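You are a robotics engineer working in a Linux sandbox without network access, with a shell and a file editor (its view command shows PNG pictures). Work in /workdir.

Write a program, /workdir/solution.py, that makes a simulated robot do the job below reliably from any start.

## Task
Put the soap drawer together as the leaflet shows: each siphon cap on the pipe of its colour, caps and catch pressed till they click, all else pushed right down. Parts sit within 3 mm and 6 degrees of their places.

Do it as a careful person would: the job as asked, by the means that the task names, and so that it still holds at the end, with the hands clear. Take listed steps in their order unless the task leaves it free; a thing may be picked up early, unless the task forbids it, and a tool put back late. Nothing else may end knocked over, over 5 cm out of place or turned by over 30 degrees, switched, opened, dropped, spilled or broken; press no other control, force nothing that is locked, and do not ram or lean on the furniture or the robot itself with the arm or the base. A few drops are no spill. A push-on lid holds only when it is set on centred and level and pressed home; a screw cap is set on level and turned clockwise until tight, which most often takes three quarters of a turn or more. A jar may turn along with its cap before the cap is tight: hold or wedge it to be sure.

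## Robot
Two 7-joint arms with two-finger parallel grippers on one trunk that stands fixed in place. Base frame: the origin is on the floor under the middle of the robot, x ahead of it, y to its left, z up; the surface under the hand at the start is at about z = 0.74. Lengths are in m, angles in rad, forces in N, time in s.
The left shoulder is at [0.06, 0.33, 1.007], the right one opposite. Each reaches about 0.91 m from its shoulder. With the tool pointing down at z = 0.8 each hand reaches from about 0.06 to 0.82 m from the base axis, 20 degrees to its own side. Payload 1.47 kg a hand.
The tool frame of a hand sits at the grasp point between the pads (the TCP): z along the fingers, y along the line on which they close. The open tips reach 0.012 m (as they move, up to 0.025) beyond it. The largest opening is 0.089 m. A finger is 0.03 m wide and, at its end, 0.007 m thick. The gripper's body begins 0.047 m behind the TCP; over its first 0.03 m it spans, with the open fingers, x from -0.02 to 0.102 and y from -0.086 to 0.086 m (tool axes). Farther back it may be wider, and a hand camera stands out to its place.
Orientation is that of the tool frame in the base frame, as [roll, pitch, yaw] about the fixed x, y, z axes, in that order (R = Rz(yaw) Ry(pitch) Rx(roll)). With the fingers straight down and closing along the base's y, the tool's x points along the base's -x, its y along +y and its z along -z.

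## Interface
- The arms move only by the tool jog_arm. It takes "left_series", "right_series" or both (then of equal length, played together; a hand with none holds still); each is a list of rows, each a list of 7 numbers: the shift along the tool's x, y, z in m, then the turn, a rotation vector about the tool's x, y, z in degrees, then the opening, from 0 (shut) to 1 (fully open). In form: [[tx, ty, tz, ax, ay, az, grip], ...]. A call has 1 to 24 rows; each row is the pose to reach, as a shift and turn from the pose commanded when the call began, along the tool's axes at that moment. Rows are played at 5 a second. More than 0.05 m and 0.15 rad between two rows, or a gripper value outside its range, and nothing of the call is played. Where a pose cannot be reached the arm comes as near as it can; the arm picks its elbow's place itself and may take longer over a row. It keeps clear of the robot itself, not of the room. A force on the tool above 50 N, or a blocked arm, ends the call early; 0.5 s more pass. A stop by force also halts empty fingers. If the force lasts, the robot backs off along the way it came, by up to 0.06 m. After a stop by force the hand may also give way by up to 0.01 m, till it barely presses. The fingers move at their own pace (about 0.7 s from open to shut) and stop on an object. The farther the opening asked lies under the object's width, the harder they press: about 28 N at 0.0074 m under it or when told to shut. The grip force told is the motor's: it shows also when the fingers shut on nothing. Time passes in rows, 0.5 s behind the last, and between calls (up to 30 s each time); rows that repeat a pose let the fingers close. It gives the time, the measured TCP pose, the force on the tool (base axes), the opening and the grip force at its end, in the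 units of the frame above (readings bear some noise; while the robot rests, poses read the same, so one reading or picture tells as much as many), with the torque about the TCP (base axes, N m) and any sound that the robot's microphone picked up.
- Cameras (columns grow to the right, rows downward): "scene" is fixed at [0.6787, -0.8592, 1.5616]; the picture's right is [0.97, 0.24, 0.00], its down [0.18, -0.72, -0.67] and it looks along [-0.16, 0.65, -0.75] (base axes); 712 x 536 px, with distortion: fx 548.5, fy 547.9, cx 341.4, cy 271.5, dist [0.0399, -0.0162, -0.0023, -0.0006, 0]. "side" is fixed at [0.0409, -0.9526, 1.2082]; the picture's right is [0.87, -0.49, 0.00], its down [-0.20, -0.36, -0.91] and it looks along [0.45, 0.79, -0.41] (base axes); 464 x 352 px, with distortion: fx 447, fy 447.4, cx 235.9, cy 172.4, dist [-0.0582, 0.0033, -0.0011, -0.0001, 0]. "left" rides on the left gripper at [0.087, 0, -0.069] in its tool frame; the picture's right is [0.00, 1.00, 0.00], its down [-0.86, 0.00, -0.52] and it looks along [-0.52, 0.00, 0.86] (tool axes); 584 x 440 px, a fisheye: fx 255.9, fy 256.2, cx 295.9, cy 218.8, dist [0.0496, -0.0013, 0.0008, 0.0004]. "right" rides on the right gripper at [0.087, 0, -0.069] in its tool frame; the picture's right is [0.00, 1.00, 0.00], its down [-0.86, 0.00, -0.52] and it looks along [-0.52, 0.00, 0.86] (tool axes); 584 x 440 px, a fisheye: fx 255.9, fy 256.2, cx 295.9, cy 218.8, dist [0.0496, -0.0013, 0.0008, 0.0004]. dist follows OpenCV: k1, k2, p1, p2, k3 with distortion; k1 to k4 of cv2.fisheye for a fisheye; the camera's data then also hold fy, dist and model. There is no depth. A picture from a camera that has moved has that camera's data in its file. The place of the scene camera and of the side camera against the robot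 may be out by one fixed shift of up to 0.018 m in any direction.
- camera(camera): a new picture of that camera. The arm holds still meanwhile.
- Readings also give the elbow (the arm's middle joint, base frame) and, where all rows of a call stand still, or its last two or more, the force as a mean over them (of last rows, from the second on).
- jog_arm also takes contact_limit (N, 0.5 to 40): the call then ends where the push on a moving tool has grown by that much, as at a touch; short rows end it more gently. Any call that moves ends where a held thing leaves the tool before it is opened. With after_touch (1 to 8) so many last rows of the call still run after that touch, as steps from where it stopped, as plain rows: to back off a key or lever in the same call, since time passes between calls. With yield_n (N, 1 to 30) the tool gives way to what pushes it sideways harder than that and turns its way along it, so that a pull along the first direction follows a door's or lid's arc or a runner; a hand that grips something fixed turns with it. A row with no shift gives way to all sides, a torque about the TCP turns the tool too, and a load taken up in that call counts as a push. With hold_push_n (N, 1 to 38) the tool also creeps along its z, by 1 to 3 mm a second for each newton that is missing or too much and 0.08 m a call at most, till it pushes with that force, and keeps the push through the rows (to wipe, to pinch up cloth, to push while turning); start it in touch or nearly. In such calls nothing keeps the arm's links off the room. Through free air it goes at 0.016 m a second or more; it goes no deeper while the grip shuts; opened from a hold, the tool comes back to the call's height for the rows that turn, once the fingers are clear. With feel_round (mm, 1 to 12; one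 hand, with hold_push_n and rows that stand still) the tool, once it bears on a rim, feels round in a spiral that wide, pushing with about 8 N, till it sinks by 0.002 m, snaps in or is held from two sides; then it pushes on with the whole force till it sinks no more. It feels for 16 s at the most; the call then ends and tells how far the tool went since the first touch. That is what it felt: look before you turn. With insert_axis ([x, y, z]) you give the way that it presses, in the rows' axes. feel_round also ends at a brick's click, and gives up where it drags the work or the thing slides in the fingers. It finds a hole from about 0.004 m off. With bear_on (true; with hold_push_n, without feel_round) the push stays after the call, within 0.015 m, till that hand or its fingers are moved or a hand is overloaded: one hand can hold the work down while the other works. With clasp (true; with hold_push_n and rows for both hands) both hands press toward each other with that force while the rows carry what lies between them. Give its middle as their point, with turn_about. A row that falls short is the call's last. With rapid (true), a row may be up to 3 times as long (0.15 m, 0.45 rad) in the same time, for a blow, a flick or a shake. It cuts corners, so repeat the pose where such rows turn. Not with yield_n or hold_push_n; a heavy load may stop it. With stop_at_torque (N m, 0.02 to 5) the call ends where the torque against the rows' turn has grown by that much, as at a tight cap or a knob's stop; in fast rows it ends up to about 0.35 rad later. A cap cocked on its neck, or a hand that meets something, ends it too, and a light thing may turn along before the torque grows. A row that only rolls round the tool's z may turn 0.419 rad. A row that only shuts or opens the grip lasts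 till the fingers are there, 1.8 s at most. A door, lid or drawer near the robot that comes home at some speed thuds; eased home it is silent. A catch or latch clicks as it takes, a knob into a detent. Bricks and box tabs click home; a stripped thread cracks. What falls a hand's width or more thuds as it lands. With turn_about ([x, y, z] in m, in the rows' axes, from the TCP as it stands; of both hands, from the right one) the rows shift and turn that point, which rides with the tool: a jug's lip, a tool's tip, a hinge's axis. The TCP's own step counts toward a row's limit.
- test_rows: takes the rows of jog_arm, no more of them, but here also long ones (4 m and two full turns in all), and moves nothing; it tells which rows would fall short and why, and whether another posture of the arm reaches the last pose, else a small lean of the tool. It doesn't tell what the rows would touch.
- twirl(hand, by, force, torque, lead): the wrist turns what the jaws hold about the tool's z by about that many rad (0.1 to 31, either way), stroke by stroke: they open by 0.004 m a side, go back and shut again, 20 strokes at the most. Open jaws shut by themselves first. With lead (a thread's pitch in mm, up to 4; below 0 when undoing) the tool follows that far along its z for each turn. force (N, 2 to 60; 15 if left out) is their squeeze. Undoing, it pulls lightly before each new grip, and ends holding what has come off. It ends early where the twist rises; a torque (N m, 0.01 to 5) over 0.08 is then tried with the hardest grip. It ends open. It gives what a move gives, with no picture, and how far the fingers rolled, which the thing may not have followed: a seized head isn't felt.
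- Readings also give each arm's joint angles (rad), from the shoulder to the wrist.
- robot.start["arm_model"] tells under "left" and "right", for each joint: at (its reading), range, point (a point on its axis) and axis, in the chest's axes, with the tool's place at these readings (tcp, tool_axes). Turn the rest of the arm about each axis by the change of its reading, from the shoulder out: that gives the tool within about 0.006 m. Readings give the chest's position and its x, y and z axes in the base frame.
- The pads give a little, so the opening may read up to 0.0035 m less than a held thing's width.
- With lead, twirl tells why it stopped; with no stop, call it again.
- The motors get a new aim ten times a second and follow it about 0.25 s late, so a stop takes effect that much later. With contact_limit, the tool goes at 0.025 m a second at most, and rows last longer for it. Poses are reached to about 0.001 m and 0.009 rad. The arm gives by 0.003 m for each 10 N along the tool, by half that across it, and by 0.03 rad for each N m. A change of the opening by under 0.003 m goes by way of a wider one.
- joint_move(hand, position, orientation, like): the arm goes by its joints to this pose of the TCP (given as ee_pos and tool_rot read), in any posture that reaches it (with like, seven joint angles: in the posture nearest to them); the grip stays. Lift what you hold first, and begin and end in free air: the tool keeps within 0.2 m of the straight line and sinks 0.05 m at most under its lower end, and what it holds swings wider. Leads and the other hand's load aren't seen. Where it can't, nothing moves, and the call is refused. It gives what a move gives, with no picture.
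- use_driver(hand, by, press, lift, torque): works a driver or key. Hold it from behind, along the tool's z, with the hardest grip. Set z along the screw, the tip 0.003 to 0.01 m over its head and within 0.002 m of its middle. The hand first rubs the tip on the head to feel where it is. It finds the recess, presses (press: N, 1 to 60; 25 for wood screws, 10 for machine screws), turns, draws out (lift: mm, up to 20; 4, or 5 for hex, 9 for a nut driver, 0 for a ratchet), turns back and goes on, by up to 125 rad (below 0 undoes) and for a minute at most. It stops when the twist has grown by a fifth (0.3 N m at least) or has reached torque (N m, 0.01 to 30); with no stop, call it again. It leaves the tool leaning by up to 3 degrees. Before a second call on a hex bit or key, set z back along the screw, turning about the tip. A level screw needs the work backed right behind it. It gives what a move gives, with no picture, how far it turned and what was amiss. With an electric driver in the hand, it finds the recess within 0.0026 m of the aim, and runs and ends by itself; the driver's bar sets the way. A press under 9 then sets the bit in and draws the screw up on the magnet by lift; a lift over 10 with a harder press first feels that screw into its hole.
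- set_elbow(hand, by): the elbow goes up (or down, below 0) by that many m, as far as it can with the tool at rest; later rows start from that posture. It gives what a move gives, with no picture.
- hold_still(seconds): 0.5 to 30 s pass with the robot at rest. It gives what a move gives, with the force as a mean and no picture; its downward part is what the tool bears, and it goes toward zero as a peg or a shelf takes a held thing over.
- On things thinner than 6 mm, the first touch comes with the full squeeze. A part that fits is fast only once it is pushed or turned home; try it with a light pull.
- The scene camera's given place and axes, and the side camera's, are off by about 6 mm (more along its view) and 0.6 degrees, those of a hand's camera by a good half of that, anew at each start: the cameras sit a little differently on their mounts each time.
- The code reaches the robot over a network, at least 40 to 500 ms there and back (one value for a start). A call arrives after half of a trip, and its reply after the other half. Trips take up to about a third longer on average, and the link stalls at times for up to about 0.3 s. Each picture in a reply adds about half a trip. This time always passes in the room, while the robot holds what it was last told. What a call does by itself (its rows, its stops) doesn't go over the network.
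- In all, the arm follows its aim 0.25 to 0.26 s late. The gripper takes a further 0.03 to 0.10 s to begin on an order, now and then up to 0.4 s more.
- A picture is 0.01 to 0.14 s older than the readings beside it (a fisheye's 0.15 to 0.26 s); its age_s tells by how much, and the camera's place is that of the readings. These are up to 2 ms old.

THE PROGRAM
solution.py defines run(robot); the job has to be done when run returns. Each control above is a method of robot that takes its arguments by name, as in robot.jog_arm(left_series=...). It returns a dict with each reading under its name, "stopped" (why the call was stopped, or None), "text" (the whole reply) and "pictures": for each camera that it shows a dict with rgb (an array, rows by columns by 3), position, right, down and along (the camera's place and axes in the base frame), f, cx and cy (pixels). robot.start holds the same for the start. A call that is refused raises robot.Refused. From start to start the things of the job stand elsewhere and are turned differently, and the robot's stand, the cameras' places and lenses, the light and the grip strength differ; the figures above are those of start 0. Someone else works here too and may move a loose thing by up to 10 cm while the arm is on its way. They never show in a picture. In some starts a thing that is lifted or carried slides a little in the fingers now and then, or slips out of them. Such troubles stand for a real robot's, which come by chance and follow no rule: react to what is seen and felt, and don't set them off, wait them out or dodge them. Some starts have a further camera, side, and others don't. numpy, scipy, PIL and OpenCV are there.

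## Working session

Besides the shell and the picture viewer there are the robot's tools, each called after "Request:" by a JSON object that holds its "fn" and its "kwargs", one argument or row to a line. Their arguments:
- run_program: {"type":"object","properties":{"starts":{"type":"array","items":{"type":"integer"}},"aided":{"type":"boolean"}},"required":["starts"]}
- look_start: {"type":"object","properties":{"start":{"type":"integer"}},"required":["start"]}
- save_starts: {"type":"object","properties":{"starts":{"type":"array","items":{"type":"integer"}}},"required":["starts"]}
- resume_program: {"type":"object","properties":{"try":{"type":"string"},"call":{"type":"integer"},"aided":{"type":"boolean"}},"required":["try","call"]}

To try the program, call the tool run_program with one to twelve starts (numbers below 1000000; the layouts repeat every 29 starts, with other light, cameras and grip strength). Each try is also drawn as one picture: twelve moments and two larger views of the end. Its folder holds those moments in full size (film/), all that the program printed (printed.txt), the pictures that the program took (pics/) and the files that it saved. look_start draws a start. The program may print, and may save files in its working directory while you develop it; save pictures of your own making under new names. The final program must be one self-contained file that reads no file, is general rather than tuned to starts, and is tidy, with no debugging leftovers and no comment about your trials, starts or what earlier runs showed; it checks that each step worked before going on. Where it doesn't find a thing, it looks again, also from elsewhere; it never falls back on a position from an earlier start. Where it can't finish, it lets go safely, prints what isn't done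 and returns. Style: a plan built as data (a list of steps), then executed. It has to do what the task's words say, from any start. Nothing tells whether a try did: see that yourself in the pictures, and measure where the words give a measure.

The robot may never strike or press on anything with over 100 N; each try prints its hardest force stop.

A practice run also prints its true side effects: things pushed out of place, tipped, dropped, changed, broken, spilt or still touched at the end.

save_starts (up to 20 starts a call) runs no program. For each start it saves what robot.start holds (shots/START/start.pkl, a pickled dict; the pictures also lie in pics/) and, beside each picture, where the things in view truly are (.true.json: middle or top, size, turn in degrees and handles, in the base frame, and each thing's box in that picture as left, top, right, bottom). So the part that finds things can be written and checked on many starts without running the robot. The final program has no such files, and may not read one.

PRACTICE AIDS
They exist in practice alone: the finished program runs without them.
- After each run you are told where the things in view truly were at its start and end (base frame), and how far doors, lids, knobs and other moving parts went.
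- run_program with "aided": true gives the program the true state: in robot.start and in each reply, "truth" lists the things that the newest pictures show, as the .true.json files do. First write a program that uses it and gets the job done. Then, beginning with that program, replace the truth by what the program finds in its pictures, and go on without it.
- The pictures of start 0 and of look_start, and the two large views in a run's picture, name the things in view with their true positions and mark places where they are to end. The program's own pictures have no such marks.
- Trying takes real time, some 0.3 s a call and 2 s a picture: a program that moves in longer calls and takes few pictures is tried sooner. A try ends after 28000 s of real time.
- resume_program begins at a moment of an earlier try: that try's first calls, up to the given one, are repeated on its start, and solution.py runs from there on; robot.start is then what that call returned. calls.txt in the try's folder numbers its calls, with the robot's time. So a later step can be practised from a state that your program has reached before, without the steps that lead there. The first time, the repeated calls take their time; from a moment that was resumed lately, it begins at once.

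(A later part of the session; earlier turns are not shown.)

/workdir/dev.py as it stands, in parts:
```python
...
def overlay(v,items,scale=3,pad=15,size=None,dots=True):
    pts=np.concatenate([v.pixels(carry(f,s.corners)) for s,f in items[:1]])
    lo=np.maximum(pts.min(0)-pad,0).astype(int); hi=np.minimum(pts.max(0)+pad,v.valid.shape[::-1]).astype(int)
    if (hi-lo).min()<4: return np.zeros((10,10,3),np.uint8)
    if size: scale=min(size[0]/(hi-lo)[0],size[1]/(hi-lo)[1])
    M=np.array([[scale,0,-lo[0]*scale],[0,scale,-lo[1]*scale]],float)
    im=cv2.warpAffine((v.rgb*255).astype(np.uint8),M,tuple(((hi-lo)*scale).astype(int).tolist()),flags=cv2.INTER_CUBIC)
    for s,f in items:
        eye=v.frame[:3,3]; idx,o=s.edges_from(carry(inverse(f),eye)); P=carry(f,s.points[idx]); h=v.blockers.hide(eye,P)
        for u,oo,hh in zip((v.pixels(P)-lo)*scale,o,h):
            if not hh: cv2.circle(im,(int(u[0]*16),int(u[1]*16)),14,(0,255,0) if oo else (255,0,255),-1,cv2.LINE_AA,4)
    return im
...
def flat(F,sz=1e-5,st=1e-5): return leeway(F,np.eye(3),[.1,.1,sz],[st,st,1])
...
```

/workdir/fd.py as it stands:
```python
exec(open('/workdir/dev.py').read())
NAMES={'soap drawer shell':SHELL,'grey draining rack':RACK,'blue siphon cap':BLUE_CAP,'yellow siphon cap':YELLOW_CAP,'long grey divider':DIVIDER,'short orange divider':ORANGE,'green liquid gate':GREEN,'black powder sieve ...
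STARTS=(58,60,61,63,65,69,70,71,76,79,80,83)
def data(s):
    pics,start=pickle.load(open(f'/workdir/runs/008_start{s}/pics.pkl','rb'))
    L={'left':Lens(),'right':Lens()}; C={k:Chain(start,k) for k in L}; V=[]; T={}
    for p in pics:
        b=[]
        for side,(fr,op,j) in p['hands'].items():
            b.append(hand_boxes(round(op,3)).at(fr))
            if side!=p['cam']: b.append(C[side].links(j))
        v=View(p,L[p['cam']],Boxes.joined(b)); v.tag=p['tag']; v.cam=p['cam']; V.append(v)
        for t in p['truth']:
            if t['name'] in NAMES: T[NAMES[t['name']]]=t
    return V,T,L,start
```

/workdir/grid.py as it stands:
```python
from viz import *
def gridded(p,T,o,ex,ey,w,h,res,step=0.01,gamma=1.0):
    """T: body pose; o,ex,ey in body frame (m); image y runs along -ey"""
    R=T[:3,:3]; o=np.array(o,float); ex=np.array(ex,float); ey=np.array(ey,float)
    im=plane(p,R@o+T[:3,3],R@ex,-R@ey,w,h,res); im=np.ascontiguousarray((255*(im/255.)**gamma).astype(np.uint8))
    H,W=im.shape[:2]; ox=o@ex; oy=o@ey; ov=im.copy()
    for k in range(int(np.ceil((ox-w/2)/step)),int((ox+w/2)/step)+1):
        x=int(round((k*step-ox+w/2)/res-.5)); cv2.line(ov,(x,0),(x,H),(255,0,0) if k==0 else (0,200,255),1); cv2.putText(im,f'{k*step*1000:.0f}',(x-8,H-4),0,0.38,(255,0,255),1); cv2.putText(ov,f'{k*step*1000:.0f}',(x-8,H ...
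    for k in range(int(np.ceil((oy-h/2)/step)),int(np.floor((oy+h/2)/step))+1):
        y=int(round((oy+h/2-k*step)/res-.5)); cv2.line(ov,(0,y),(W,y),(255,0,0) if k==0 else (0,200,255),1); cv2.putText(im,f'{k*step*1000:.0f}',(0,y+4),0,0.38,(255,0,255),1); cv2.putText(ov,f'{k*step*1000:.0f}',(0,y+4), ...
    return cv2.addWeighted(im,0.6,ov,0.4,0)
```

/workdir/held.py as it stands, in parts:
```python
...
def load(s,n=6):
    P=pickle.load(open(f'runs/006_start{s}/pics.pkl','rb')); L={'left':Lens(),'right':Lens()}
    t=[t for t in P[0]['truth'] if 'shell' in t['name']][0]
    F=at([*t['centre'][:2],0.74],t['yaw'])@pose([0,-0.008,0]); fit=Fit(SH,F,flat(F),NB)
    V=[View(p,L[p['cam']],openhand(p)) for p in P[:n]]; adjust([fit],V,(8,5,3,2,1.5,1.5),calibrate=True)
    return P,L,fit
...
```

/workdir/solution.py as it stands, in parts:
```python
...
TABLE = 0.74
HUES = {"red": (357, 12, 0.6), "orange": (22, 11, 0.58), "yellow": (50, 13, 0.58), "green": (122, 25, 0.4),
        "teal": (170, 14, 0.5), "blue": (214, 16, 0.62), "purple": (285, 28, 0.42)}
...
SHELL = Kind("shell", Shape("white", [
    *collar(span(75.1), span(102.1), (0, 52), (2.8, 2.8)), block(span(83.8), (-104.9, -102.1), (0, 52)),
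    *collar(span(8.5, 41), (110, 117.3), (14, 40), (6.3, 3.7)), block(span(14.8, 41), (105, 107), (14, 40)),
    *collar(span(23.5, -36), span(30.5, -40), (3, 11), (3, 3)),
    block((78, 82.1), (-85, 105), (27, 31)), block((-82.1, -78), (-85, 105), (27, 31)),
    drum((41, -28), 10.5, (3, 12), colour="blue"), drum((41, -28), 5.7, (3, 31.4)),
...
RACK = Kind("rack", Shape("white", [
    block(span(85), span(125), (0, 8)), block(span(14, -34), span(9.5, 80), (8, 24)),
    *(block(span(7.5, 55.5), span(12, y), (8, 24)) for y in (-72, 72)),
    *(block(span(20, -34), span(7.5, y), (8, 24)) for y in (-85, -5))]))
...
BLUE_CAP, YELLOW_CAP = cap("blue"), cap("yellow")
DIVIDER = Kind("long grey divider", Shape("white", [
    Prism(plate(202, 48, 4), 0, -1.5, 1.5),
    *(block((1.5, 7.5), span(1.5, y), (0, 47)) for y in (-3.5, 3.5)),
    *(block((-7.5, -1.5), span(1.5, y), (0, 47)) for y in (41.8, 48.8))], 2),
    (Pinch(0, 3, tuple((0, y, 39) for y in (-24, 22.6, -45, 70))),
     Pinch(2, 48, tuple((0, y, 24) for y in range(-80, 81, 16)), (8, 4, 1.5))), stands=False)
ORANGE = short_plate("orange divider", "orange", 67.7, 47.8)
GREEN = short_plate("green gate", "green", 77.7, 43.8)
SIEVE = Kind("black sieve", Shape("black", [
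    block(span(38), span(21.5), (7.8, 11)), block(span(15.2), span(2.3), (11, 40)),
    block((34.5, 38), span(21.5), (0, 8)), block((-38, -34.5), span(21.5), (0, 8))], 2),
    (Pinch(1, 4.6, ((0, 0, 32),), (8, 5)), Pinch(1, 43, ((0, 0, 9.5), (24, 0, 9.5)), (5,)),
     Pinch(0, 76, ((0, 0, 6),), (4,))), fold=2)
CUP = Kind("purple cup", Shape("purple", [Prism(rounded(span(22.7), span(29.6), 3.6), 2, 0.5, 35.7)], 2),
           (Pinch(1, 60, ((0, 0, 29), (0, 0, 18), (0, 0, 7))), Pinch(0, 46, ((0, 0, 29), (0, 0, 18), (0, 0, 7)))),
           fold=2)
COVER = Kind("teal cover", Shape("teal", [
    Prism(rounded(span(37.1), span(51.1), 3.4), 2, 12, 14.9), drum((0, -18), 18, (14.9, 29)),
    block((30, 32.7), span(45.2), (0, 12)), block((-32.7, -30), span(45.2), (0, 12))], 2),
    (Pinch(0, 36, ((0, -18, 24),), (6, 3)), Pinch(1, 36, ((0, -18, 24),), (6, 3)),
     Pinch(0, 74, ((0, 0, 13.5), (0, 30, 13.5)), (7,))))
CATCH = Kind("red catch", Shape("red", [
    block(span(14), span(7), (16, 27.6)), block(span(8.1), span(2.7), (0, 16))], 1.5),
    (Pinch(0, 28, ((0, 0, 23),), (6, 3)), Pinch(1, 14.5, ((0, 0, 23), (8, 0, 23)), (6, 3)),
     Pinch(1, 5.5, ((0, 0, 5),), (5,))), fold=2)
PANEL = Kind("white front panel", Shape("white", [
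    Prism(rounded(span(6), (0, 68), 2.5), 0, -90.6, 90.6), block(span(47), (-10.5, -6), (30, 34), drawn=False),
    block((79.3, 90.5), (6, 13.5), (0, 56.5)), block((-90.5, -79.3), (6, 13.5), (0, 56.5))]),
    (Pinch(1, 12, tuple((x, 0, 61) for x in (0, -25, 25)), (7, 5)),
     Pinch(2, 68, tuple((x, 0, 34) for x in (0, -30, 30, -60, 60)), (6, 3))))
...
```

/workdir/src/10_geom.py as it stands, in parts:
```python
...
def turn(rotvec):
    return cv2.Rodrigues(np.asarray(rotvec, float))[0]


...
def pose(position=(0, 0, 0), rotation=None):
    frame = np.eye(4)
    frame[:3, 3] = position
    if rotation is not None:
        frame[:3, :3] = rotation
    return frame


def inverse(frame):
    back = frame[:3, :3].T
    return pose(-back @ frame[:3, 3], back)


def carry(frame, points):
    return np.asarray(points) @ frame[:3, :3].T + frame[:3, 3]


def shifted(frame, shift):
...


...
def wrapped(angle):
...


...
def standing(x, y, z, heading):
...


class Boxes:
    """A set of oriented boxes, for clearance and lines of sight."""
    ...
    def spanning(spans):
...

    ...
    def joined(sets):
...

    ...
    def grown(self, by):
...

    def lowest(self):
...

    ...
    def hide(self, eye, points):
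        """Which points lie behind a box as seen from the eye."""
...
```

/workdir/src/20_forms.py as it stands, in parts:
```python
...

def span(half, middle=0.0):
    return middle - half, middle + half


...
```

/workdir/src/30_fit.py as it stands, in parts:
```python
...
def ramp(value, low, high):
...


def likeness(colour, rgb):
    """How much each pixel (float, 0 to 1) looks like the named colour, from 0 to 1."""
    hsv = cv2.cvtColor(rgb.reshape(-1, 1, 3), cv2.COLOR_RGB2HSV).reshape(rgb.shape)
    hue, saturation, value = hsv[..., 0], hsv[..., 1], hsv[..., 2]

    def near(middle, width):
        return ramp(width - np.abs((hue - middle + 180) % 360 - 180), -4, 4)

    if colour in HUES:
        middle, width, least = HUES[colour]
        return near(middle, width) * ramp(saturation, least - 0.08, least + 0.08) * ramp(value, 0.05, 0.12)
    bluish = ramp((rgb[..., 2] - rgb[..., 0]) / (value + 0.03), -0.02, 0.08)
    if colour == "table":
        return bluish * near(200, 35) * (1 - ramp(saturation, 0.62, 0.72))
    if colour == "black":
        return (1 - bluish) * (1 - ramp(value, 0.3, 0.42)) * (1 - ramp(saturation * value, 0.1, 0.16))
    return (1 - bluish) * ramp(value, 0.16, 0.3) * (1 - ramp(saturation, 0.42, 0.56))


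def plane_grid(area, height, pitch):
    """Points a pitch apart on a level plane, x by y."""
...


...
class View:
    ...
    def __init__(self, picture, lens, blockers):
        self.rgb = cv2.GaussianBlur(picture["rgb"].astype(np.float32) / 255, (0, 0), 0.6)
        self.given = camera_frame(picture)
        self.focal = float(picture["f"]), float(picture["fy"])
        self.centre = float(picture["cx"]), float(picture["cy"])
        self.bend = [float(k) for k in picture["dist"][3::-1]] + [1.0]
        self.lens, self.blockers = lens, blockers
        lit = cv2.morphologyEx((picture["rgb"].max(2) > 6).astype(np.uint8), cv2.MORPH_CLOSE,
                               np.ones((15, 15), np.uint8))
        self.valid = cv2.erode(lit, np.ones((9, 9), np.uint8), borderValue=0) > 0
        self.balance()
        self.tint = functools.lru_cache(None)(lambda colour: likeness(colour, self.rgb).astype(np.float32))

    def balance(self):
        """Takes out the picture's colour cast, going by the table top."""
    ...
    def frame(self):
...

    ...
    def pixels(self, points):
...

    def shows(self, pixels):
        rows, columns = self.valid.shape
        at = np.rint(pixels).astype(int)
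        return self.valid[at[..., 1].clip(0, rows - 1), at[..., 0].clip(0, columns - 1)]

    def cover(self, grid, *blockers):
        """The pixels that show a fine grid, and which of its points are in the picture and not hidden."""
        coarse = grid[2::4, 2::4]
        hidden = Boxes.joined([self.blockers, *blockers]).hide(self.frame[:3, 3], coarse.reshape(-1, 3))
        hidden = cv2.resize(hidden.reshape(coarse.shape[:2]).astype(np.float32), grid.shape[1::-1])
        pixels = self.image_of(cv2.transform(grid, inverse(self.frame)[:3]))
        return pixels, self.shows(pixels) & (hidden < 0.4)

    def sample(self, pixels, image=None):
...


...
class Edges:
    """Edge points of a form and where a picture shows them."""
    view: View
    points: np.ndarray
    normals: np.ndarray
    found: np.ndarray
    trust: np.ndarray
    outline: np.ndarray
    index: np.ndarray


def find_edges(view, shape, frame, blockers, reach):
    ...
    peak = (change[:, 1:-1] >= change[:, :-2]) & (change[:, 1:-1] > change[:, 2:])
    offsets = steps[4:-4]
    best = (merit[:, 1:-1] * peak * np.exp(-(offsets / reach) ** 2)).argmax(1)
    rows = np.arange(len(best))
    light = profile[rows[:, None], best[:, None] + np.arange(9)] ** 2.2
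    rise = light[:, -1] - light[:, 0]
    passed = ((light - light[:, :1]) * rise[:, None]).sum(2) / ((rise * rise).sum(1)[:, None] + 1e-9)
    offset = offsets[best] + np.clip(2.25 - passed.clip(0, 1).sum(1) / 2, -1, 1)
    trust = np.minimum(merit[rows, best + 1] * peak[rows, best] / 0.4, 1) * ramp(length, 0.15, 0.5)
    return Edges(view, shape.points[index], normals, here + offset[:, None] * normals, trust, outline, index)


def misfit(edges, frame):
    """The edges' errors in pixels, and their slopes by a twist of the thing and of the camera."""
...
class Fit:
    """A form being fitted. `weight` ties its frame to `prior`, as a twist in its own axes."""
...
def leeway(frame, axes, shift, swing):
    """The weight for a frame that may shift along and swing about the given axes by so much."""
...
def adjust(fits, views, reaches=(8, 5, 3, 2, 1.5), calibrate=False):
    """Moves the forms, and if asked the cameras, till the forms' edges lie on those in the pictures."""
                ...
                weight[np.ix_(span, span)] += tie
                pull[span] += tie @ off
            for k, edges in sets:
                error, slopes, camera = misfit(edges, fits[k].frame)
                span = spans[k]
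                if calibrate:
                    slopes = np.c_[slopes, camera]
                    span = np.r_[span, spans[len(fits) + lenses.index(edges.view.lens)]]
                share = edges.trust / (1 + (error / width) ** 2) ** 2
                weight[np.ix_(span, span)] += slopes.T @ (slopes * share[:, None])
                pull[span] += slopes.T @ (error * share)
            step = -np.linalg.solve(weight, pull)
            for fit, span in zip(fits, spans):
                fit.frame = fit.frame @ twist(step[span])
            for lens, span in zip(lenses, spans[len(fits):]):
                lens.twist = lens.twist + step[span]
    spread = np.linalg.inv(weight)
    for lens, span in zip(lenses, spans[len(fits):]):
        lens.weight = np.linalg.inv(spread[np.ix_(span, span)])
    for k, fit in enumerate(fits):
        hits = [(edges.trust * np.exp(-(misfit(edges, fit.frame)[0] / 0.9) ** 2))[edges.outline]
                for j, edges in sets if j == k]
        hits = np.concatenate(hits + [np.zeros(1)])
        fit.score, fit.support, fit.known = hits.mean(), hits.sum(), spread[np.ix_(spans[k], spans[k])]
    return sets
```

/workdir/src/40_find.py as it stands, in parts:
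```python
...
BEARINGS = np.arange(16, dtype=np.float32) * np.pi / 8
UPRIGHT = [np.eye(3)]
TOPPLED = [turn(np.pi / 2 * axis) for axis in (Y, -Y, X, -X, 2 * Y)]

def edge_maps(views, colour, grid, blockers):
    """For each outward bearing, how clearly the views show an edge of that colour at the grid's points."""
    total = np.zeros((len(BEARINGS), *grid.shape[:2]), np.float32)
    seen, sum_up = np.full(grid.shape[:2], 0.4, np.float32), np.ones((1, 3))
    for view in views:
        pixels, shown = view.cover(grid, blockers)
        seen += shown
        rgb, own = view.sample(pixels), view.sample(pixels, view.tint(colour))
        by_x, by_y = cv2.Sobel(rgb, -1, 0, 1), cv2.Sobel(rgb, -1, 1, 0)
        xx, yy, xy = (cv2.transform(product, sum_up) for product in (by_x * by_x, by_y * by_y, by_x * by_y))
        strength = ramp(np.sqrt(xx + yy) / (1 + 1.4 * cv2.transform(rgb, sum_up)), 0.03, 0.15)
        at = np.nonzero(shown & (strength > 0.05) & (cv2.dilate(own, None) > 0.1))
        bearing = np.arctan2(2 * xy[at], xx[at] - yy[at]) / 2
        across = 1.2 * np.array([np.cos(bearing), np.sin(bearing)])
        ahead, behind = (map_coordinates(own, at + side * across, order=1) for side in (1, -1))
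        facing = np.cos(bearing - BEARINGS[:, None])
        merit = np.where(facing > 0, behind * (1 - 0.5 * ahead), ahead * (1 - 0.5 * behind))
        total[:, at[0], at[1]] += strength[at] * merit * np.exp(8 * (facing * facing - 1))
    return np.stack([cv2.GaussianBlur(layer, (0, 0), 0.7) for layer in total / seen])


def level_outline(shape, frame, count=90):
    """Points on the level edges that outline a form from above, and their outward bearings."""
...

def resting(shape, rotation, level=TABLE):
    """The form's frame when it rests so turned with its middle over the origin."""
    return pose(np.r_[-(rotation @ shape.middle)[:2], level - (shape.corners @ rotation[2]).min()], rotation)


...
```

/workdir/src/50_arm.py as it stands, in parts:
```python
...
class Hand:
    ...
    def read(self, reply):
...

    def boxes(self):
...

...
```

View /workdir/v/s.png

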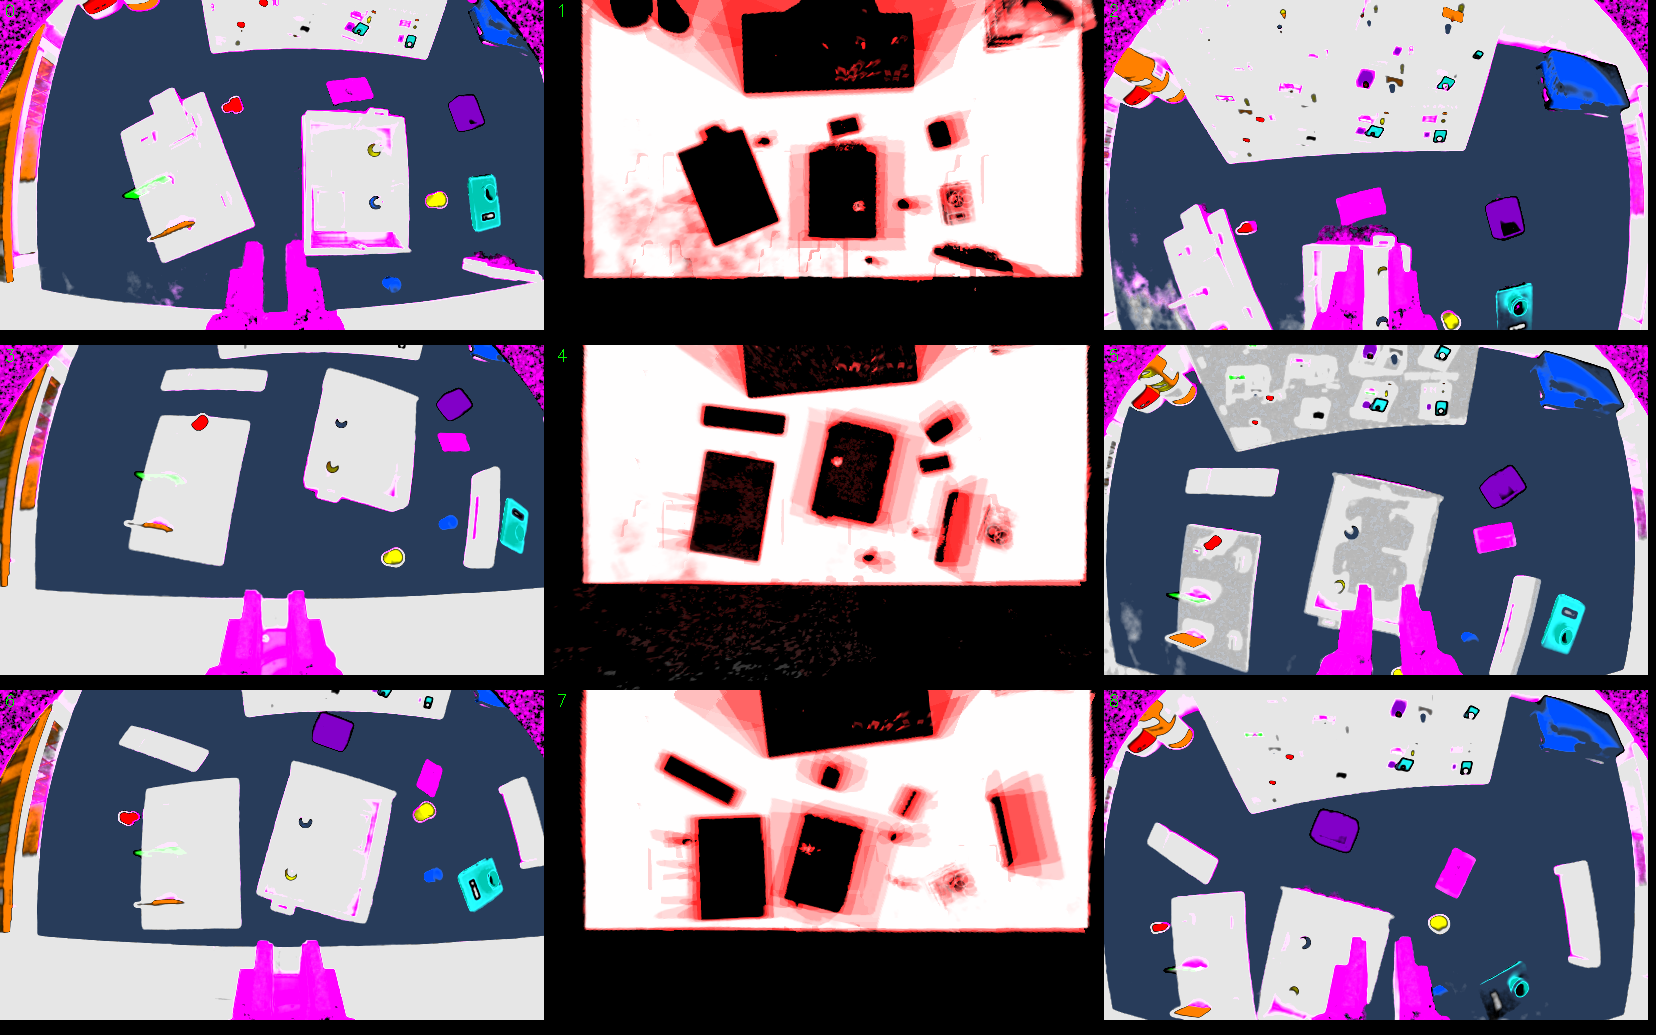

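```bash
cd /workdir && cat > t3.py <<'E'
exec(open('fd.py').read())
acc={}
for s in STARTS:
    V,T,L,_=data(s)
    for k,t in T.items():
        if k.shape.colour=='white' and k is not DIVIDER: continue
        for v in V:
            c=np.array([t['centre']])+[0,0,0.004]
            if k is COVER: c=c+turn(np.radians(t['yaw'])*Z)@[0.02,0.02,0]
            px=v.pixels(c)
            if not v.shows(px)[0] or v.blockers.hide(v.frame[:3,3],c)[0] or px[0,1]>300 or np.linalg.norm(c-v.frame[:3,3])>0.55: continue
            u,w=px[0].round().astype(int); P=v.rgb[w-4:w+5,u-4:u+5].reshape(-1,1,3); h=cv2.cvtColor(P,cv2.COLOR_RGB2HSV)[:,0]
            col=k.shape.colour
            if col in HUES:
                d=(h[:,0]-HUES[col][0]+180)%360-180; m=(np.abs(d)<30)&(h[:,1]>0.12)
                if m.sum()<12: continue
                h=h[m]; h[:,0]=d[m]+HUES[col][0]; h=h[h[:,1]>=np.median(h[:,1])]
            acc.setdefault(k.name,[]).append(np.median(h,0))
for k,a in acc.items():
    a=np.array(a); print('%-18s'%k,len(a),*[np.percentile(a[:,j],[1,5,50,95,99]).round(2) for j in range(3)])
E
python t3.py
```

```text
long grey divider  108 [ 24.33  25.32  32.18  43.46 139.17] [0.06 0.07 0.12 0.19 0.2 ] [0.16 0.23 0.67 0.86 0.91]
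orange divider     94 [14.27 15.47 18.45 27.22 29.81] [0.49 0.56 0.74 0.93 0.94] [0.32 0.41 0.62 0.82 0.89]
green gate         106 [ 97.86 100.74 109.2  124.2  130.5 ] [0.3  0.34 0.44 0.58 0.61] [0.21 0.27 0.47 0.72 0.81]
purple cup         98 [263.13 267.27 278.01 283.4  285.34] [0.58 0.63 0.83 0.92 0.93] [0.04 0.05 0.16 0.51 0.59]
black sieve        101 [ 16.52  19.95  31.86 293.9  332.13] [0.11 0.13 0.21 0.4  0.44] [0.01 0.01 0.04 0.12 0.6 ]
teal cover         65 [164.19 167.36 171.35 174.11 174.61] [0.29 0.44 0.63 0.69 0.74] [0.42 0.45 0.63 0.83 0.88]
blue cap           95 [207.34 210.84 216.71 219.4  222.83] [0.45 0.62 0.83 0.93 0.95] [0.16 0.23 0.46 0.88 0.99]
yellow cap         131 [29.41 37.02 44.27 51.61 59.92] [0.14 0.51 0.82 0.94 0.96] [0.28 0.4  0.81 1.   1.  ]
red catch          116 [359.37 359.72 360.98 362.21 362.96] [0.54 0.81 0.87 0.94 0.96] [0.25 0.33 0.69 0.83 0.87]
```

```bash
cd /workdir && python - <<'E'
s=open('src/20_forms.py').read()
a=s.index('HUES = '); b=s.index('def span(')
s=s[:a]+'''HUES = {"red": (359, 10, 0.55), "orange": (21, 11, 0.5), "yellow": (48, 14, 0.5), "green": (112, 30, 0.24),
        "teal": (170, 12, 0.3), "blue": (215, 14, 0.56), "purple": (277, 25, 0.4)}


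'''+s[b:]
open('src/20_forms.py','w').write(s)
s=open('src/30_fit.py').read()
s=s.replace('ramp(value, 0.05, 0.12)','ramp(value, 0.03, 0.07)')
a=s.index('        lit = cv2.morph'); b=s.index('        self.balance()')
s=s[:a]+s[b:]
a=s.index('    def shows(self'); b=s.index('    def cover(')
s=s[:a]+'''    def shows(self, pixels):
        """Which pixels lie in the picture and in the lens's circle."""
        rows, columns = self.rgb.shape[:2]
        right, down = pixels[..., 0] - columns / 2, pixels[..., 1] - rows / 2
        return (np.abs(down) < rows / 2 - 5) & (right * right + down * down < (0.48 * columns) ** 2)

'''+s[b:]
open('src/30_fit.py','w').write(s)
s=open('dev.py').read()
s=s.replace("v.valid.shape[::-1]","v.rgb.shape[1::-1]")
open('dev.py','w').write(s)
E
cat > t3.py <<'E'
exec(open('dev.py').read())
for s in range(0,29,3):
    st=pickle.load(open(f'shots/{s}/start.pkl','rb'))
    for k in ('left','right'):
        p=st['pictures'][k]; m=cv2.blur(p['rgb'].max(2),(3,3))>14; y,x=np.nonzero(m)
        print(s,k,p['rgb'].shape,round(p['f']),round(p['cx']),round(p['cy']),np.percentile(np.hypot(x-p['cx'],y-p['cy']),99.9).round(),np.percentile(np.hypot(x-292,y-220),99.9).round(), end=' | ')
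    print()
E
python t3.py
```

```text
0 left (440, 584, 3) 256 296 219 306.0 309.0 | 0 right (440, 584, 3) 256 296 219 306.0 308.0 | 
3 left (440, 584, 3) 256 296 219 306.0 309.0 | 3 right (440, 584, 3) 256 296 219 306.0 309.0 | 
6 left (440, 584, 3) 256 296 219 306.0 309.0 | 6 right (440, 584, 3) 256 296 219 306.0 309.0 | 
9 left (440, 584, 3) 256 296 219 306.0 309.0 | 9 right (440, 584, 3) 256 296 219 307.0 310.0 | 
12 left (440, 584, 3) 256 296 219 306.0 309.0 | 12 right (440, 584, 3) 256 296 219 306.0 309.0 | 
15 left (440, 584, 3) 256 296 219 306.0 309.0 | 15 right (440, 584, 3) 256 296 219 306.0 309.0 | 
18 left (440, 584, 3) 256 296 219 306.0 309.0 | 18 right (440, 584, 3) 256 296 219 306.0 308.0 | 
21 left (440, 584, 3) 256 296 219 306.0 309.0 | 21 right (440, 584, 3) 256 296 219 306.0 309.0 | 
24 left (440, 584, 3) 256 296 219 306.0 309.0 | 24 right (440, 584, 3) 256 296 219 306.0 309.0 | 
27 left (440, 584, 3) 256 296 219 306.0 309.0 | 27 right (440, 584, 3) 256 296 219 306.0 309.0 | 
```

```bash
cd /workdir && python - <<'E'
s=open('src/30_fit.py').read()
s=s.replace('(0.48 * columns) ** 2','(columns / 2) ** 2')
a=s.index('    for k, fit in enumerate(fits):\n        hits')
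s=s[:a]+'''    for k, fit in enumerate(fits):
        hits, count = 0.0, 8.0
        for edges in (edges for j, edges in sets if j == k):
            worth = np.where(edges.outline, 1.0, 0.3) * edges.length
            hits += worth @ (np.sqrt(edges.trust) * np.exp(-(misfit(edges, fit.frame)[0] / 0.9) ** 2))
            count += worth.sum()
        fit.score, fit.support, fit.known = hits / count, hits, spread[np.ix_(spans[k], spans[k])]
    return sets
'''
s=s.replace('''    trust = np.minimum(merit[rows, best + 1] * peak[rows, best] / 0.4, 1) * ramp(length, 0.15, 0.5)
    return Edges(view, shape.points[index], normals, here + offset[:, None] * normals, trust, outline, index)''','''    trust = np.minimum(merit[rows, best + 1] * peak[rows, best] / 0.4, 1)
    return Edges(view, shape.points[index], normals, here + offset[:, None] * normals, trust,
                 ramp(length, 0.15, 0.5), outline, index)''')
s=s.replace('''    trust: np.ndarray
''','''    trust: np.ndarray
    length: np.ndarray
''')
s=s.replace('share = edges.trust / (1','share = edges.trust * edges.length / (1')
open('src/30_fit.py','w').write(s)

s=open('src/40_find.py').read()
a=s.index('UPRIGHT = '); b=s.index('def edge_maps')
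s=s[:a]+'\n\n'+s[b:]
a=s.index('def resting(')
s=s[:a]+'''def rests_of(kind):
    """The ways in which a thing may rest, upright first, each with its middle over the origin."""
    frames, ups = [], []
    for rotation in (turn(np.pi / 2 * axis) for axis in (0 * Y, Y, -Y, X, -X, 2 * Y)):
        if all(rotation[2] @ up < 0.9 for up in ups):
            ups += [same[:3, :3] @ rotation[2] for same in kind.turns]
            foot = TABLE - (kind.shape.corners @ rotation[2]).min()
            frames.append(pose(np.r_[-(rotation @ kind.shape.middle)[:2], foot], rotation))
    return frames


def sweep(kind, rests, views, area, blockers, count):
    """The likeliest frames of a thing that rests in one of these ways with its middle in the area."""
    shape, pitch, maps, found = kind.shape, 0.003, {}, []
    rim = int(np.linalg.norm(shape.corners - shape.middle, axis=1).max() / pitch) + 2
    for rest in rests:
        points, bearings = level_outline(shape, rest)
        heights = np.rint((points[:, 2] - TABLE) / 0.006).astype(int)
        for height in set(heights) - set(maps):
            grid = plane_grid(np.add(area, [-rim * pitch, rim * pitch]), TABLE + 0.006 * height, pitch)
            maps[height] = edge_maps(views, shape.colour, grid, blockers)
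        rows, columns = np.array(maps[heights[0]].shape[1:]) - 2 * rim
        radius = np.linalg.norm(points[:, :2], axis=1).max()
        headings = np.arange(0, 2 * np.pi / (kind.fold if rest[2, 2] > 0.9 else 1), min(0.3, 2 * pitch / radius))
        merits = np.zeros((len(headings), rows, columns), np.float32)
        sides = np.rint(bearings * 2 / np.pi + 0.01).astype(int) % 4
        for merit, heading in zip(merits, headings):
            cells = rim + np.rint((points @ turn(heading * Z).T)[:, :2] / pitch).astype(int)
            layers = np.rint((bearings + heading) * 8 / np.pi).astype(int) % 16
            sums = np.zeros((4, rows, columns), np.float32)
            for side, height, layer, (row, column) in zip(sides, heights, layers, cells):
                sums[side] += maps[height][layer, row:row + rows, column:column + columns]
            merit += np.sqrt(sums).sum(0) ** 2 / 4
        near = max(4, int(0.25 * radius / pitch))
        for _ in range(count):
            k, row, column = np.unravel_index(merits.argmax(), merits.shape)
            place = standing(area[0][0] + row * pitch, area[1][0] + column * pitch, 0, headings[k])
            found.append((merits[k, row, column] / len(points), place @ rest))
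            alike = np.abs(wrapped(headings - headings[k])) < 0.5
            merits[alike, max(0, row - near):row + near + 1, max(0, column - near):column + near + 1] = 0
    return [frame for _, frame in sorted(found, key=lambda entry: -entry[0])[:count + len(rests)]]


def best_views(views, point, count):
    """The nearest views that show the point."""
    def rank(view):
        shown = view.shows(view.pixels(point)) and not view.blockers.hide(view.frame[:3, 3], point[None])[0]
        return np.linalg.norm(view.frame[:3, 3] - point) + (not shown)
    return sorted(views, key=rank)[:count]


def settled(kind, frame, blockers, rack):
    """A fit that starts from the frame, set down on the rack if it is over that and free to lean if it may."""
    middle = carry(frame, kind.shape.middle)
    over = rack is not None and (np.abs(carry(inverse(rack), middle)[:2]) < RACK.shape.boxes.half[0, :2]).all()
    frame = shifted(frame, Z * (TABLE + over * 0.008 - kind.shape.boxes.at(frame).lowest()))
    firm = kind.stands and frame[2, 2] > 0.99
    rise, lean = (0.0005, 0.003) if firm else (0.004, 0.06)
    return Fit(kind.shape, frame, leeway(frame, np.eye(3), (0.02, 0.02, rise), (lean, lean, 0.5)), blockers)


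def identify(kind, rests, views, area, blockers, rack=None, count=4):
    """The best fit of a thing whose middle is somewhere in the area."""
    fits = [settled(kind, frame, blockers, rack) for frame in sweep(kind, rests, views, area, blockers, count)]
    for fit in fits:
        adjust([fit], best_views(views, carry(fit.frame, kind.shape.middle), 4), (6, 4, 2.5, 1.5))
    return sorted(fits, key=lambda fit: -fit.score)


def bare_table(views):
    """Where, on a grid of 5 mm, some view shows the table top itself."""
    grid = plane_grid(WORK_AREA, TABLE, 0.005)
    covers = [view.cover(grid) for view in views]
    return np.any([shown & (view.sample(pixels, view.tint("table")) > 0.6)
                   for view, (pixels, shown) in zip(views, covers)], 0)


def back_row(bare, size):
    """Columns over all that is at least so many cells wide and stands along the back of the table."""
    solid = cv2.morphologyEx((~bare).astype(np.uint8), cv2.MORPH_OPEN, np.ones((size, size), np.uint8))
    depths = np.cumprod(solid[::-1], 0).sum(0) * 0.005
    (_, back), (first, _) = WORK_AREA
    strips = [(first + 0.005 * k, depths[k:k + 6].max()) for k in range(0, len(depths), 6)]
    return Boxes.spanning([[(back - min(depth, 0.33) - 0.005, back + 0.2), (y - 0.008, y + 0.033),
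                            (TABLE - 0.01, TABLE + 0.27)] for y, depth in strips if depth])
'''
open('src/40_find.py','w').write(s)
E
cat > t4.py <<'E'
exec(open('fd.py').read())
import sys
def say(s,k,t,fits,t0):
    print(s,'%-17s %.1fs y%4d T%3d'%(k.name,time.time()-t0,t['yaw'],t['tilt']),' | '.join('%.2f d%.0f y%.0f T%.0f'%(f.score,1000*np.linalg.norm(carry(f.frame,k.shape.middle)-t['centre']),np.degrees(np.arctan2(-f.frame[0,1],f.frame[1,1])),np.degrees(np.arccos(f.frame[2,2]))) for f in fits[:4]))
out={}
for s in map(int,sys.argv[1:]):
    V,T,L,_=data(s); S=[v for v in V if v.tag=='survey']
    bare=bare_table(S); back=back_row(bare,15); t0=time.time()
    fits=identify(SHELL,rests_of(SHELL)[:1],S[:4],WORK_AREA,back,count=3); say(s,SHELL,T[SHELL],fits,t0)
    F=fits[0].frame; f=Fit(SHELL.shape,F,flat(F,3e-4,1e-3),back)
    adjust([f],[v for v in V if v.tag=='cal'],(12,8,5,3,2,1.5),calibrate=True); say(s,SHELL,T[SHELL],[f],t0)
    at={SHELL:f.frame}
    for k in (RACK,PANEL,BLUE_CAP,YELLOW_CAP,SIEVE,CUP,COVER,CATCH,ORANGE,GREEN,DIVIDER):
        t0=time.time(); R=rests_of(k); R=R[:3] if k in (DIVIDER,CATCH) else R[:1]
        bl=Boxes.joined([back]+[q.shape.boxes.at(F).grown(0.002*(q is not RACK)) for q,F in at.items()])
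        fits=identify(k,R,V[:16],WORK_AREA,bl,at.get(RACK)) if 0 else identify(k,R,S,WORK_AREA,bl,at.get(RACK)); say(s,k,T[k],fits,t0); at[k]=fits[0].frame
    pickle.dump(({k.name:F for k,F in at.items()},{k:(l.twist,l.weight) for k,l in L.items()},bare),open(f'found{s}.pkl','wb'))
E
python t4.py 65 76 61 > o1.txt & python t4.py 58 71 83 > o2.txt; wait; cat o1.txt o2.txt
```

```text
65 shell             5.1s y -90 T  0 0.50 d5 y-90 T0 | 0.38 d12 y90 T0 | 0.24 d48 y-0 T0
65 shell             6.1s y -90 T  0 0.53 d1 y-90 T0
65 rack              5.4s y -68 T  0 0.36 d2 y-69 T0 | 0.32 d3 y111 T0 | 0.21 d36 y-69 T0 | 0.20 d39 y111 T0
65 white front panel 3.1s y-101 T  0 0.55 d1 y-101 T0 | 0.41 d4 y79 T0 | 0.33 d27 y-101 T0 | 0.28 d57 y79 T0
65 blue cap          1.0s y-172 T  0 0.41 d1 y15 T0 | 0.15 d630 y-6 T0 | 0.14 d614 y16 T0 | 0.13 d647 y1 T0
65 yellow cap        1.9s y -88 T  0 0.59 d2 y1 T0 | 0.57 d2 y11 T0 | 0.30 d4 y1 T0 | 0.04 d158 y-1 T0
65 black sieve       4.3s y -77 T  0 0.37 d2 y103 T0 | 0.23 d11 y104 T0 | 0.23 d24 y13 T0 | 0.21 d19 y102 T0
65 purple cup        2.3s y -74 T  0 0.51 d3 y106 T0 | 0.41 d5 y106 T0 | 0.23 d9 y16 T0 | 0.22 d13 y16 T0
65 teal cover        3.9s y  99 T  0 0.52 d2 y99 T0 | 0.50 d2 y-82 T0 | 0.28 d22 y-171 T0 | 0.23 d19 y-173 T0
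65 red catch         5.6s y -72 T 90 0.55 d1 y-72 T89 | 0.35 d2 y94 T0 | 0.31 d15 y112 T91 | 0.28 d14 y96 T91
65 orange divider    3.2s y -68 T  0 0.52 d4 y22 T1 | 0.18 d504 y165 T4 | 0.17 d509 y161 T6 | 0.17 d506 y-11 T3
65 green gate        2.7s y -68 T  0 0.46 d1 y21 T2 | 0.45 d1 y21 T2 | 0.32 d18 y21 T2 | 0.11 d59 y-177 T1
65 long grey divider 6.6s y-155 T 90 0.37 d415 y2 T90 | 0.36 d415 y-178 T91 | 0.30 d407 y0 T89 | 0.30 d405 y180 T89
76 shell             3.9s y-104 T  0 0.45 d3 y-104 T0 | 0.34 d16 y76 T0 | 0.21 d49 y-14 T0
76 shell             5.5s y-104 T  0 0.55 d1 y-104 T0
76 rack              5.1s y -92 T  0 0.40 d1 y-92 T0 | 0.37 d1 y88 T0 | 0.20 d40 y-92 T0 | 0.13 d92 y-93 T0
76 white front panel 4.5s y  81 T  0 0.53 d1 y81 T0 | 0.30 d28 y82 T0 | 0.29 d4 y-99 T0 | 0.28 d14 y-98 T0
76 blue cap          1.9s y  61 T  0 0.30 d1 y11 T0 | 0.20 d528 y18 T0 | 0.12 d568 y0 T0 | 0.11 d558 y-1 T0
76 yellow cap        1.7s y  21 T  0 0.65 d1 y2 T0 | 0.10 d17 y7 T0 | 0.03 d21 y20 T0 | 0.02 d22 y18 T0
76 black sieve       3.7s y -92 T  0 0.33 d2 y88 T0 | 0.26 d8 y88 T0 | 0.21 d16 y88 T0 | 0.16 d30 y88 T0
76 purple cup        1.3s y  -2 T  0 0.50 d3 y178 T0 | 0.50 d3 y-2 T0 | 0.50 d4 y-2 T0 | 0.26 d7 y89 T0
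76 teal cover        2.7s y 119 T  0 0.48 d2 y119 T0 | 0.45 d2 y-61 T0 | 0.23 d22 y-151 T0 | 0.22 d20 y-151 T0
76 red catch         4.7s y  35 T  0 0.56 d2 y35 T0 | 0.30 d4 y31 T89 | 0.30 d4 y-145 T91 | 0.19 d445 y129 T0
76 orange divider    1.3s y -92 T  0 0.19 d501 y-14 T1 | 0.19 d502 y164 T1 | 0.14 d515 y154 T4 | 0.10 d501 y-6 T1
76 green gate        2.4s y -92 T  0 0.63 d2 y178 T1 | 0.63 d2 y-2 T1 | 0.63 d2 y178 T1 | 0.63 d2 y178 T1
76 long grey divider 7.3s y-110 T 17 0.38 d162 y-92 T89 | 0.38 d162 y88 T89 | 0.31 d911 y-90 T85 | 0.30 d411 y-5 T87
61 shell             3.7s y -90 T  0 0.47 d4 y-90 T0 | 0.36 d17 y90 T0 | 0.19 d47 y180 T0
61 shell             4.9s y -90 T  0 0.48 d2 y-90 T0
61 rack              4.4s y -77 T  0 0.35 d2 y-77 T0 | 0.33 d2 y103 T0 | 0.12 d262 y90 T0 | 0.07 d264 y-90 T0
61 white front panel 4.4s y  -6 T  0 0.67 d1 y-6 T0 | 0.58 d2 y174 T0 | 0.48 d24 y174 T0 | 0.40 d32 y-6 T0
61 blue cap          1.7s y -60 T  0 0.34 d2 y-2 T0 | 0.14 d579 y21 T0 | 0.11 d592 y2 T0 | 0.10 d615 y-2 T0
61 yellow cap        2.0s y -44 T  0 0.63 d1 y21 T0 | 0.06 d15 y16 T0 | 0.06 d17 y18 T0 | 0.02 d24 y0 T0
61 black sieve       3.6s y -76 T  0 0.35 d1 y104 T0 | 0.19 d21 y-165 T0 | 0.18 d16 y103 T0 | 0.17 d16 y104 T0
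61 purple cup        1.2s y  79 T  0 0.47 d3 y79 T0 | 0.47 d3 y80 T0 | 0.22 d13 y170 T0 | 0.20 d11 y170 T0
61 teal cover        2.2s y  73 T  0 0.46 d1 y72 T0 | 0.45 d1 y-108 T0 | 0.20 d22 y162 T0 | 0.19 d22 y162 T0
61 red catch         4.7s y -26 T  0 0.52 d1 y155 T0 | 0.36 d10 y-11 T86 | 0.32 d8 y83 T89 | 0.32 d2 y150 T92
61 orange divider    2.1s y -77 T  0 0.62 d4 y12 T1 | 0.17 d365 y90 T0 | 0.16 d360 y89 T1 | 0.11 d469 y172 T0
61 green gate        1.2s y -77 T  0 0.58 d3 y12 T0 | 0.57 d3 y12 T1 | 0.30 d16 y12 T3 | 0.27 d20 y12 T1
61 long grey divider 4.3s y  12 T 90 0.32 d7 y98 T86 | 0.31 d174 y103 T91 | 0.30 d396 y180 T87 | 0.14 d163 y-91 T91
58 shell             4.9s y -93 T  0 0.38 d3 y-92 T0 | 0.30 d17 y87 T0 | 0.08 d33 y-83 T0
58 shell             5.9s y -93 T  0 0.48 d1 y-93 T0
58 rack              5.4s y -90 T  0 0.42 d3 y-90 T0 | 0.39 d3 y90 T0 | 0.22 d40 y90 T0 | 0.22 d39 y-90 T0
58 white front panel 4.2s y  74 T  0 0.65 d2 y74 T0 | 0.59 d4 y74 T0 | 0.50 d2 y-106 T0 | 0.40 d40 y-106 T0
58 blue cap          1.9s y  66 T  0 0.37 d1 y-3 T0 | 0.18 d571 y2 T0 | 0.12 d582 y17 T0 | 0.12 d607 y1 T0
58 yellow cap        1.7s y 147 T  0 0.54 d0 y8 T0 | 0.53 d0 y-5 T0 | 0.09 d17 y3 T0 | 0.06 d851 y18 T0
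58 black sieve       3.5s y 128 T  0 0.41 d1 y129 T0 | 0.22 d14 y129 T0 | 0.19 d22 y130 T0 | 0.11 d40 y128 T0
58 purple cup        1.3s y -33 T  0 0.50 d1 y147 T0 | 0.50 d1 y147 T0 | 0.17 d3 y81 T0 | 0.15 d1 y35 T0
58 teal cover        3.5s y-104 T  0 0.47 d1 y-104 T0 | 0.46 d1 y76 T0 | 0.28 d20 y166 T0 | 0.23 d21 y166 T0
58 red catch         4.3s y  62 T  0 0.52 d2 y63 T0 | 0.51 d2 y63 T0 | 0.33 d10 y-130 T85 | 0.30 d4 y-119 T89
58 orange divider    3.0s y -90 T  0 0.20 d467 y91 T2 | 0.18 d513 y165 T5 | 0.17 d504 y-9 T1 | 0.16 d521 y157 T3
58 green gate        2.3s y -90 T  0 0.46 d4 y-1 T1 | 0.46 d4 y179 T1 | 0.46 d4 y179 T1 | 0.46 d4 y179 T1
58 long grey divider 7.8s y 106 T 90 0.60 d2 y17 T95 | 0.56 d1 y-163 T95 | 0.56 d2 y-164 T85 | 0.56 d2 y17 T85
71 shell             4.6s y -90 T  0 0.30 d7 y-90 T0 | 0.22 d16 y91 T0 | 0.13 d40 y0 T0
71 shell             5.5s y -90 T  0 0.54 d1 y-89 T0
71 rack              4.4s y-110 T  0 0.36 d1 y-109 T0 | 0.33 d1 y71 T0 | 0.18 d39 y-109 T0 | 0.18 d57 y71 T0
71 white front panel 2.1s y  72 T  0 0.56 d3 y72 T0 | 0.42 d16 y73 T0 | 0.41 d6 y-108 T0 | 0.41 d6 y-108 T0
71 blue cap          1.3s y  46 T  0 0.42 d2 y-1 T0 | 0.15 d437 y-10 T0 | 0.15 d433 y2 T0 | 0.13 d469 y-0 T0
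71 yellow cap        0.8s y   4 T  0 0.48 d2 y-4 T0 | 0.43 d3 y-16 T0 | 0.11 d12 y6 T0 | 0.02 d24 y1 T0
71 black sieve       2.7s y   5 T  0 0.36 d2 y-175 T0 | 0.36 d2 y5 T0 | 0.18 d16 y4 T0 | 0.18 d12 y6 T0
71 purple cup        2.3s y-153 T  0 0.46 d3 y25 T0 | 0.40 d2 y25 T0 | 0.19 d14 y22 T0 | 0.16 d5 y96 T0
71 teal cover        1.9s y  64 T  0 0.43 d3 y64 T0 | 0.41 d3 y-116 T0 | 0.25 d35 y-116 T0 | 0.22 d23 y154 T0
71 red catch         4.1s y  64 T  0 0.51 d1 y64 T0 | 0.50 d1 y64 T0 | 0.39 d12 y-100 T85 | 0.36 d2 y-116 T91
71 orange divider    2.2s y-110 T  0 0.42 d2 y162 T1 | 0.17 d433 y168 T3 | 0.17 d433 y-12 T3 | 0.16 d428 y-3 T2
71 green gate        2.4s y-110 T  0 0.48 d1 y162 T0 | 0.48 d2 y162 T0 | 0.28 d18 y161 T1 | 0.24 d25 y160 T0
71 long grey divider 7.1s y-129 T107 0.49 d1 y41 T107 | 0.43 d2 y-139 T107 | 0.43 d2 y41 T73 | 0.43 d2 y-139 T73
83 shell             4.6s y  77 T  0 0.44 d3 y77 T0 | 0.32 d17 y-103 T0 | 0.18 d39 y-13 T0
83 shell             5.3s y  77 T  0 0.49 d1 y77 T0
83 rack              3.7s y-100 T  0 0.39 d1 y-100 T0 | 0.35 d1 y80 T0 | 0.21 d114 y-99 T0 | 0.20 d112 y81 T0
83 white front panel 2.1s y 167 T  0 0.74 d3 y167 T0 | 0.59 d5 y-13 T0 | 0.48 d34 y167 T0 | 0.42 d64 y167 T0
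83 blue cap          0.7s y -25 T  0 0.43 d1 y-10 T0 | 0.14 d488 y19 T0 | 0.14 d501 y2 T0 | 0.09 d521 y4 T0
83 yellow cap        1.2s y -77 T  0 0.42 d2 y27 T0 | 0.39 d1 y6 T0 | 0.07 d16 y3 T0 | 0.03 d26 y17 T0
83 black sieve       3.3s y 101 T  0 0.43 d1 y102 T0 | 0.32 d8 y102 T0 | 0.24 d17 y103 T0 | 0.16 d33 y103 T0
83 purple cup        1.3s y-146 T  0 0.47 d2 y35 T0 | 0.38 d2 y37 T0 | 0.19 d3 y141 T0 | 0.16 d3 y98 T0
83 teal cover        3.1s y-110 T  0 0.45 d2 y-110 T0 | 0.43 d2 y70 T0 | 0.30 d20 y160 T0 | 0.26 d21 y161 T0
83 red catch         4.4s y -50 T  0 0.46 d1 y128 T0 | 0.45 d1 y128 T0 | 0.26 d3 y128 T92 | 0.24 d4 y-49 T92
83 orange divider    2.5s y-100 T  0 0.45 d383 y-1 T4 | 0.44 d375 y-1 T3 | 0.43 d379 y-0 T3 | 0.42 d387 y-1 T4
83 green gate        2.8s y-100 T  0 0.42 d1 y169 T1 | 0.41 d1 y-11 T1 | 0.40 d1 y169 T1 | 0.22 d12 y171 T2
83 long grey divider 7.4s y -92 T 90 0.53 d3 y-8 T95 | 0.49 d3 y172 T95 | 0.48 d3 y-7 T85 | 0.48 d3 y173 T85
```

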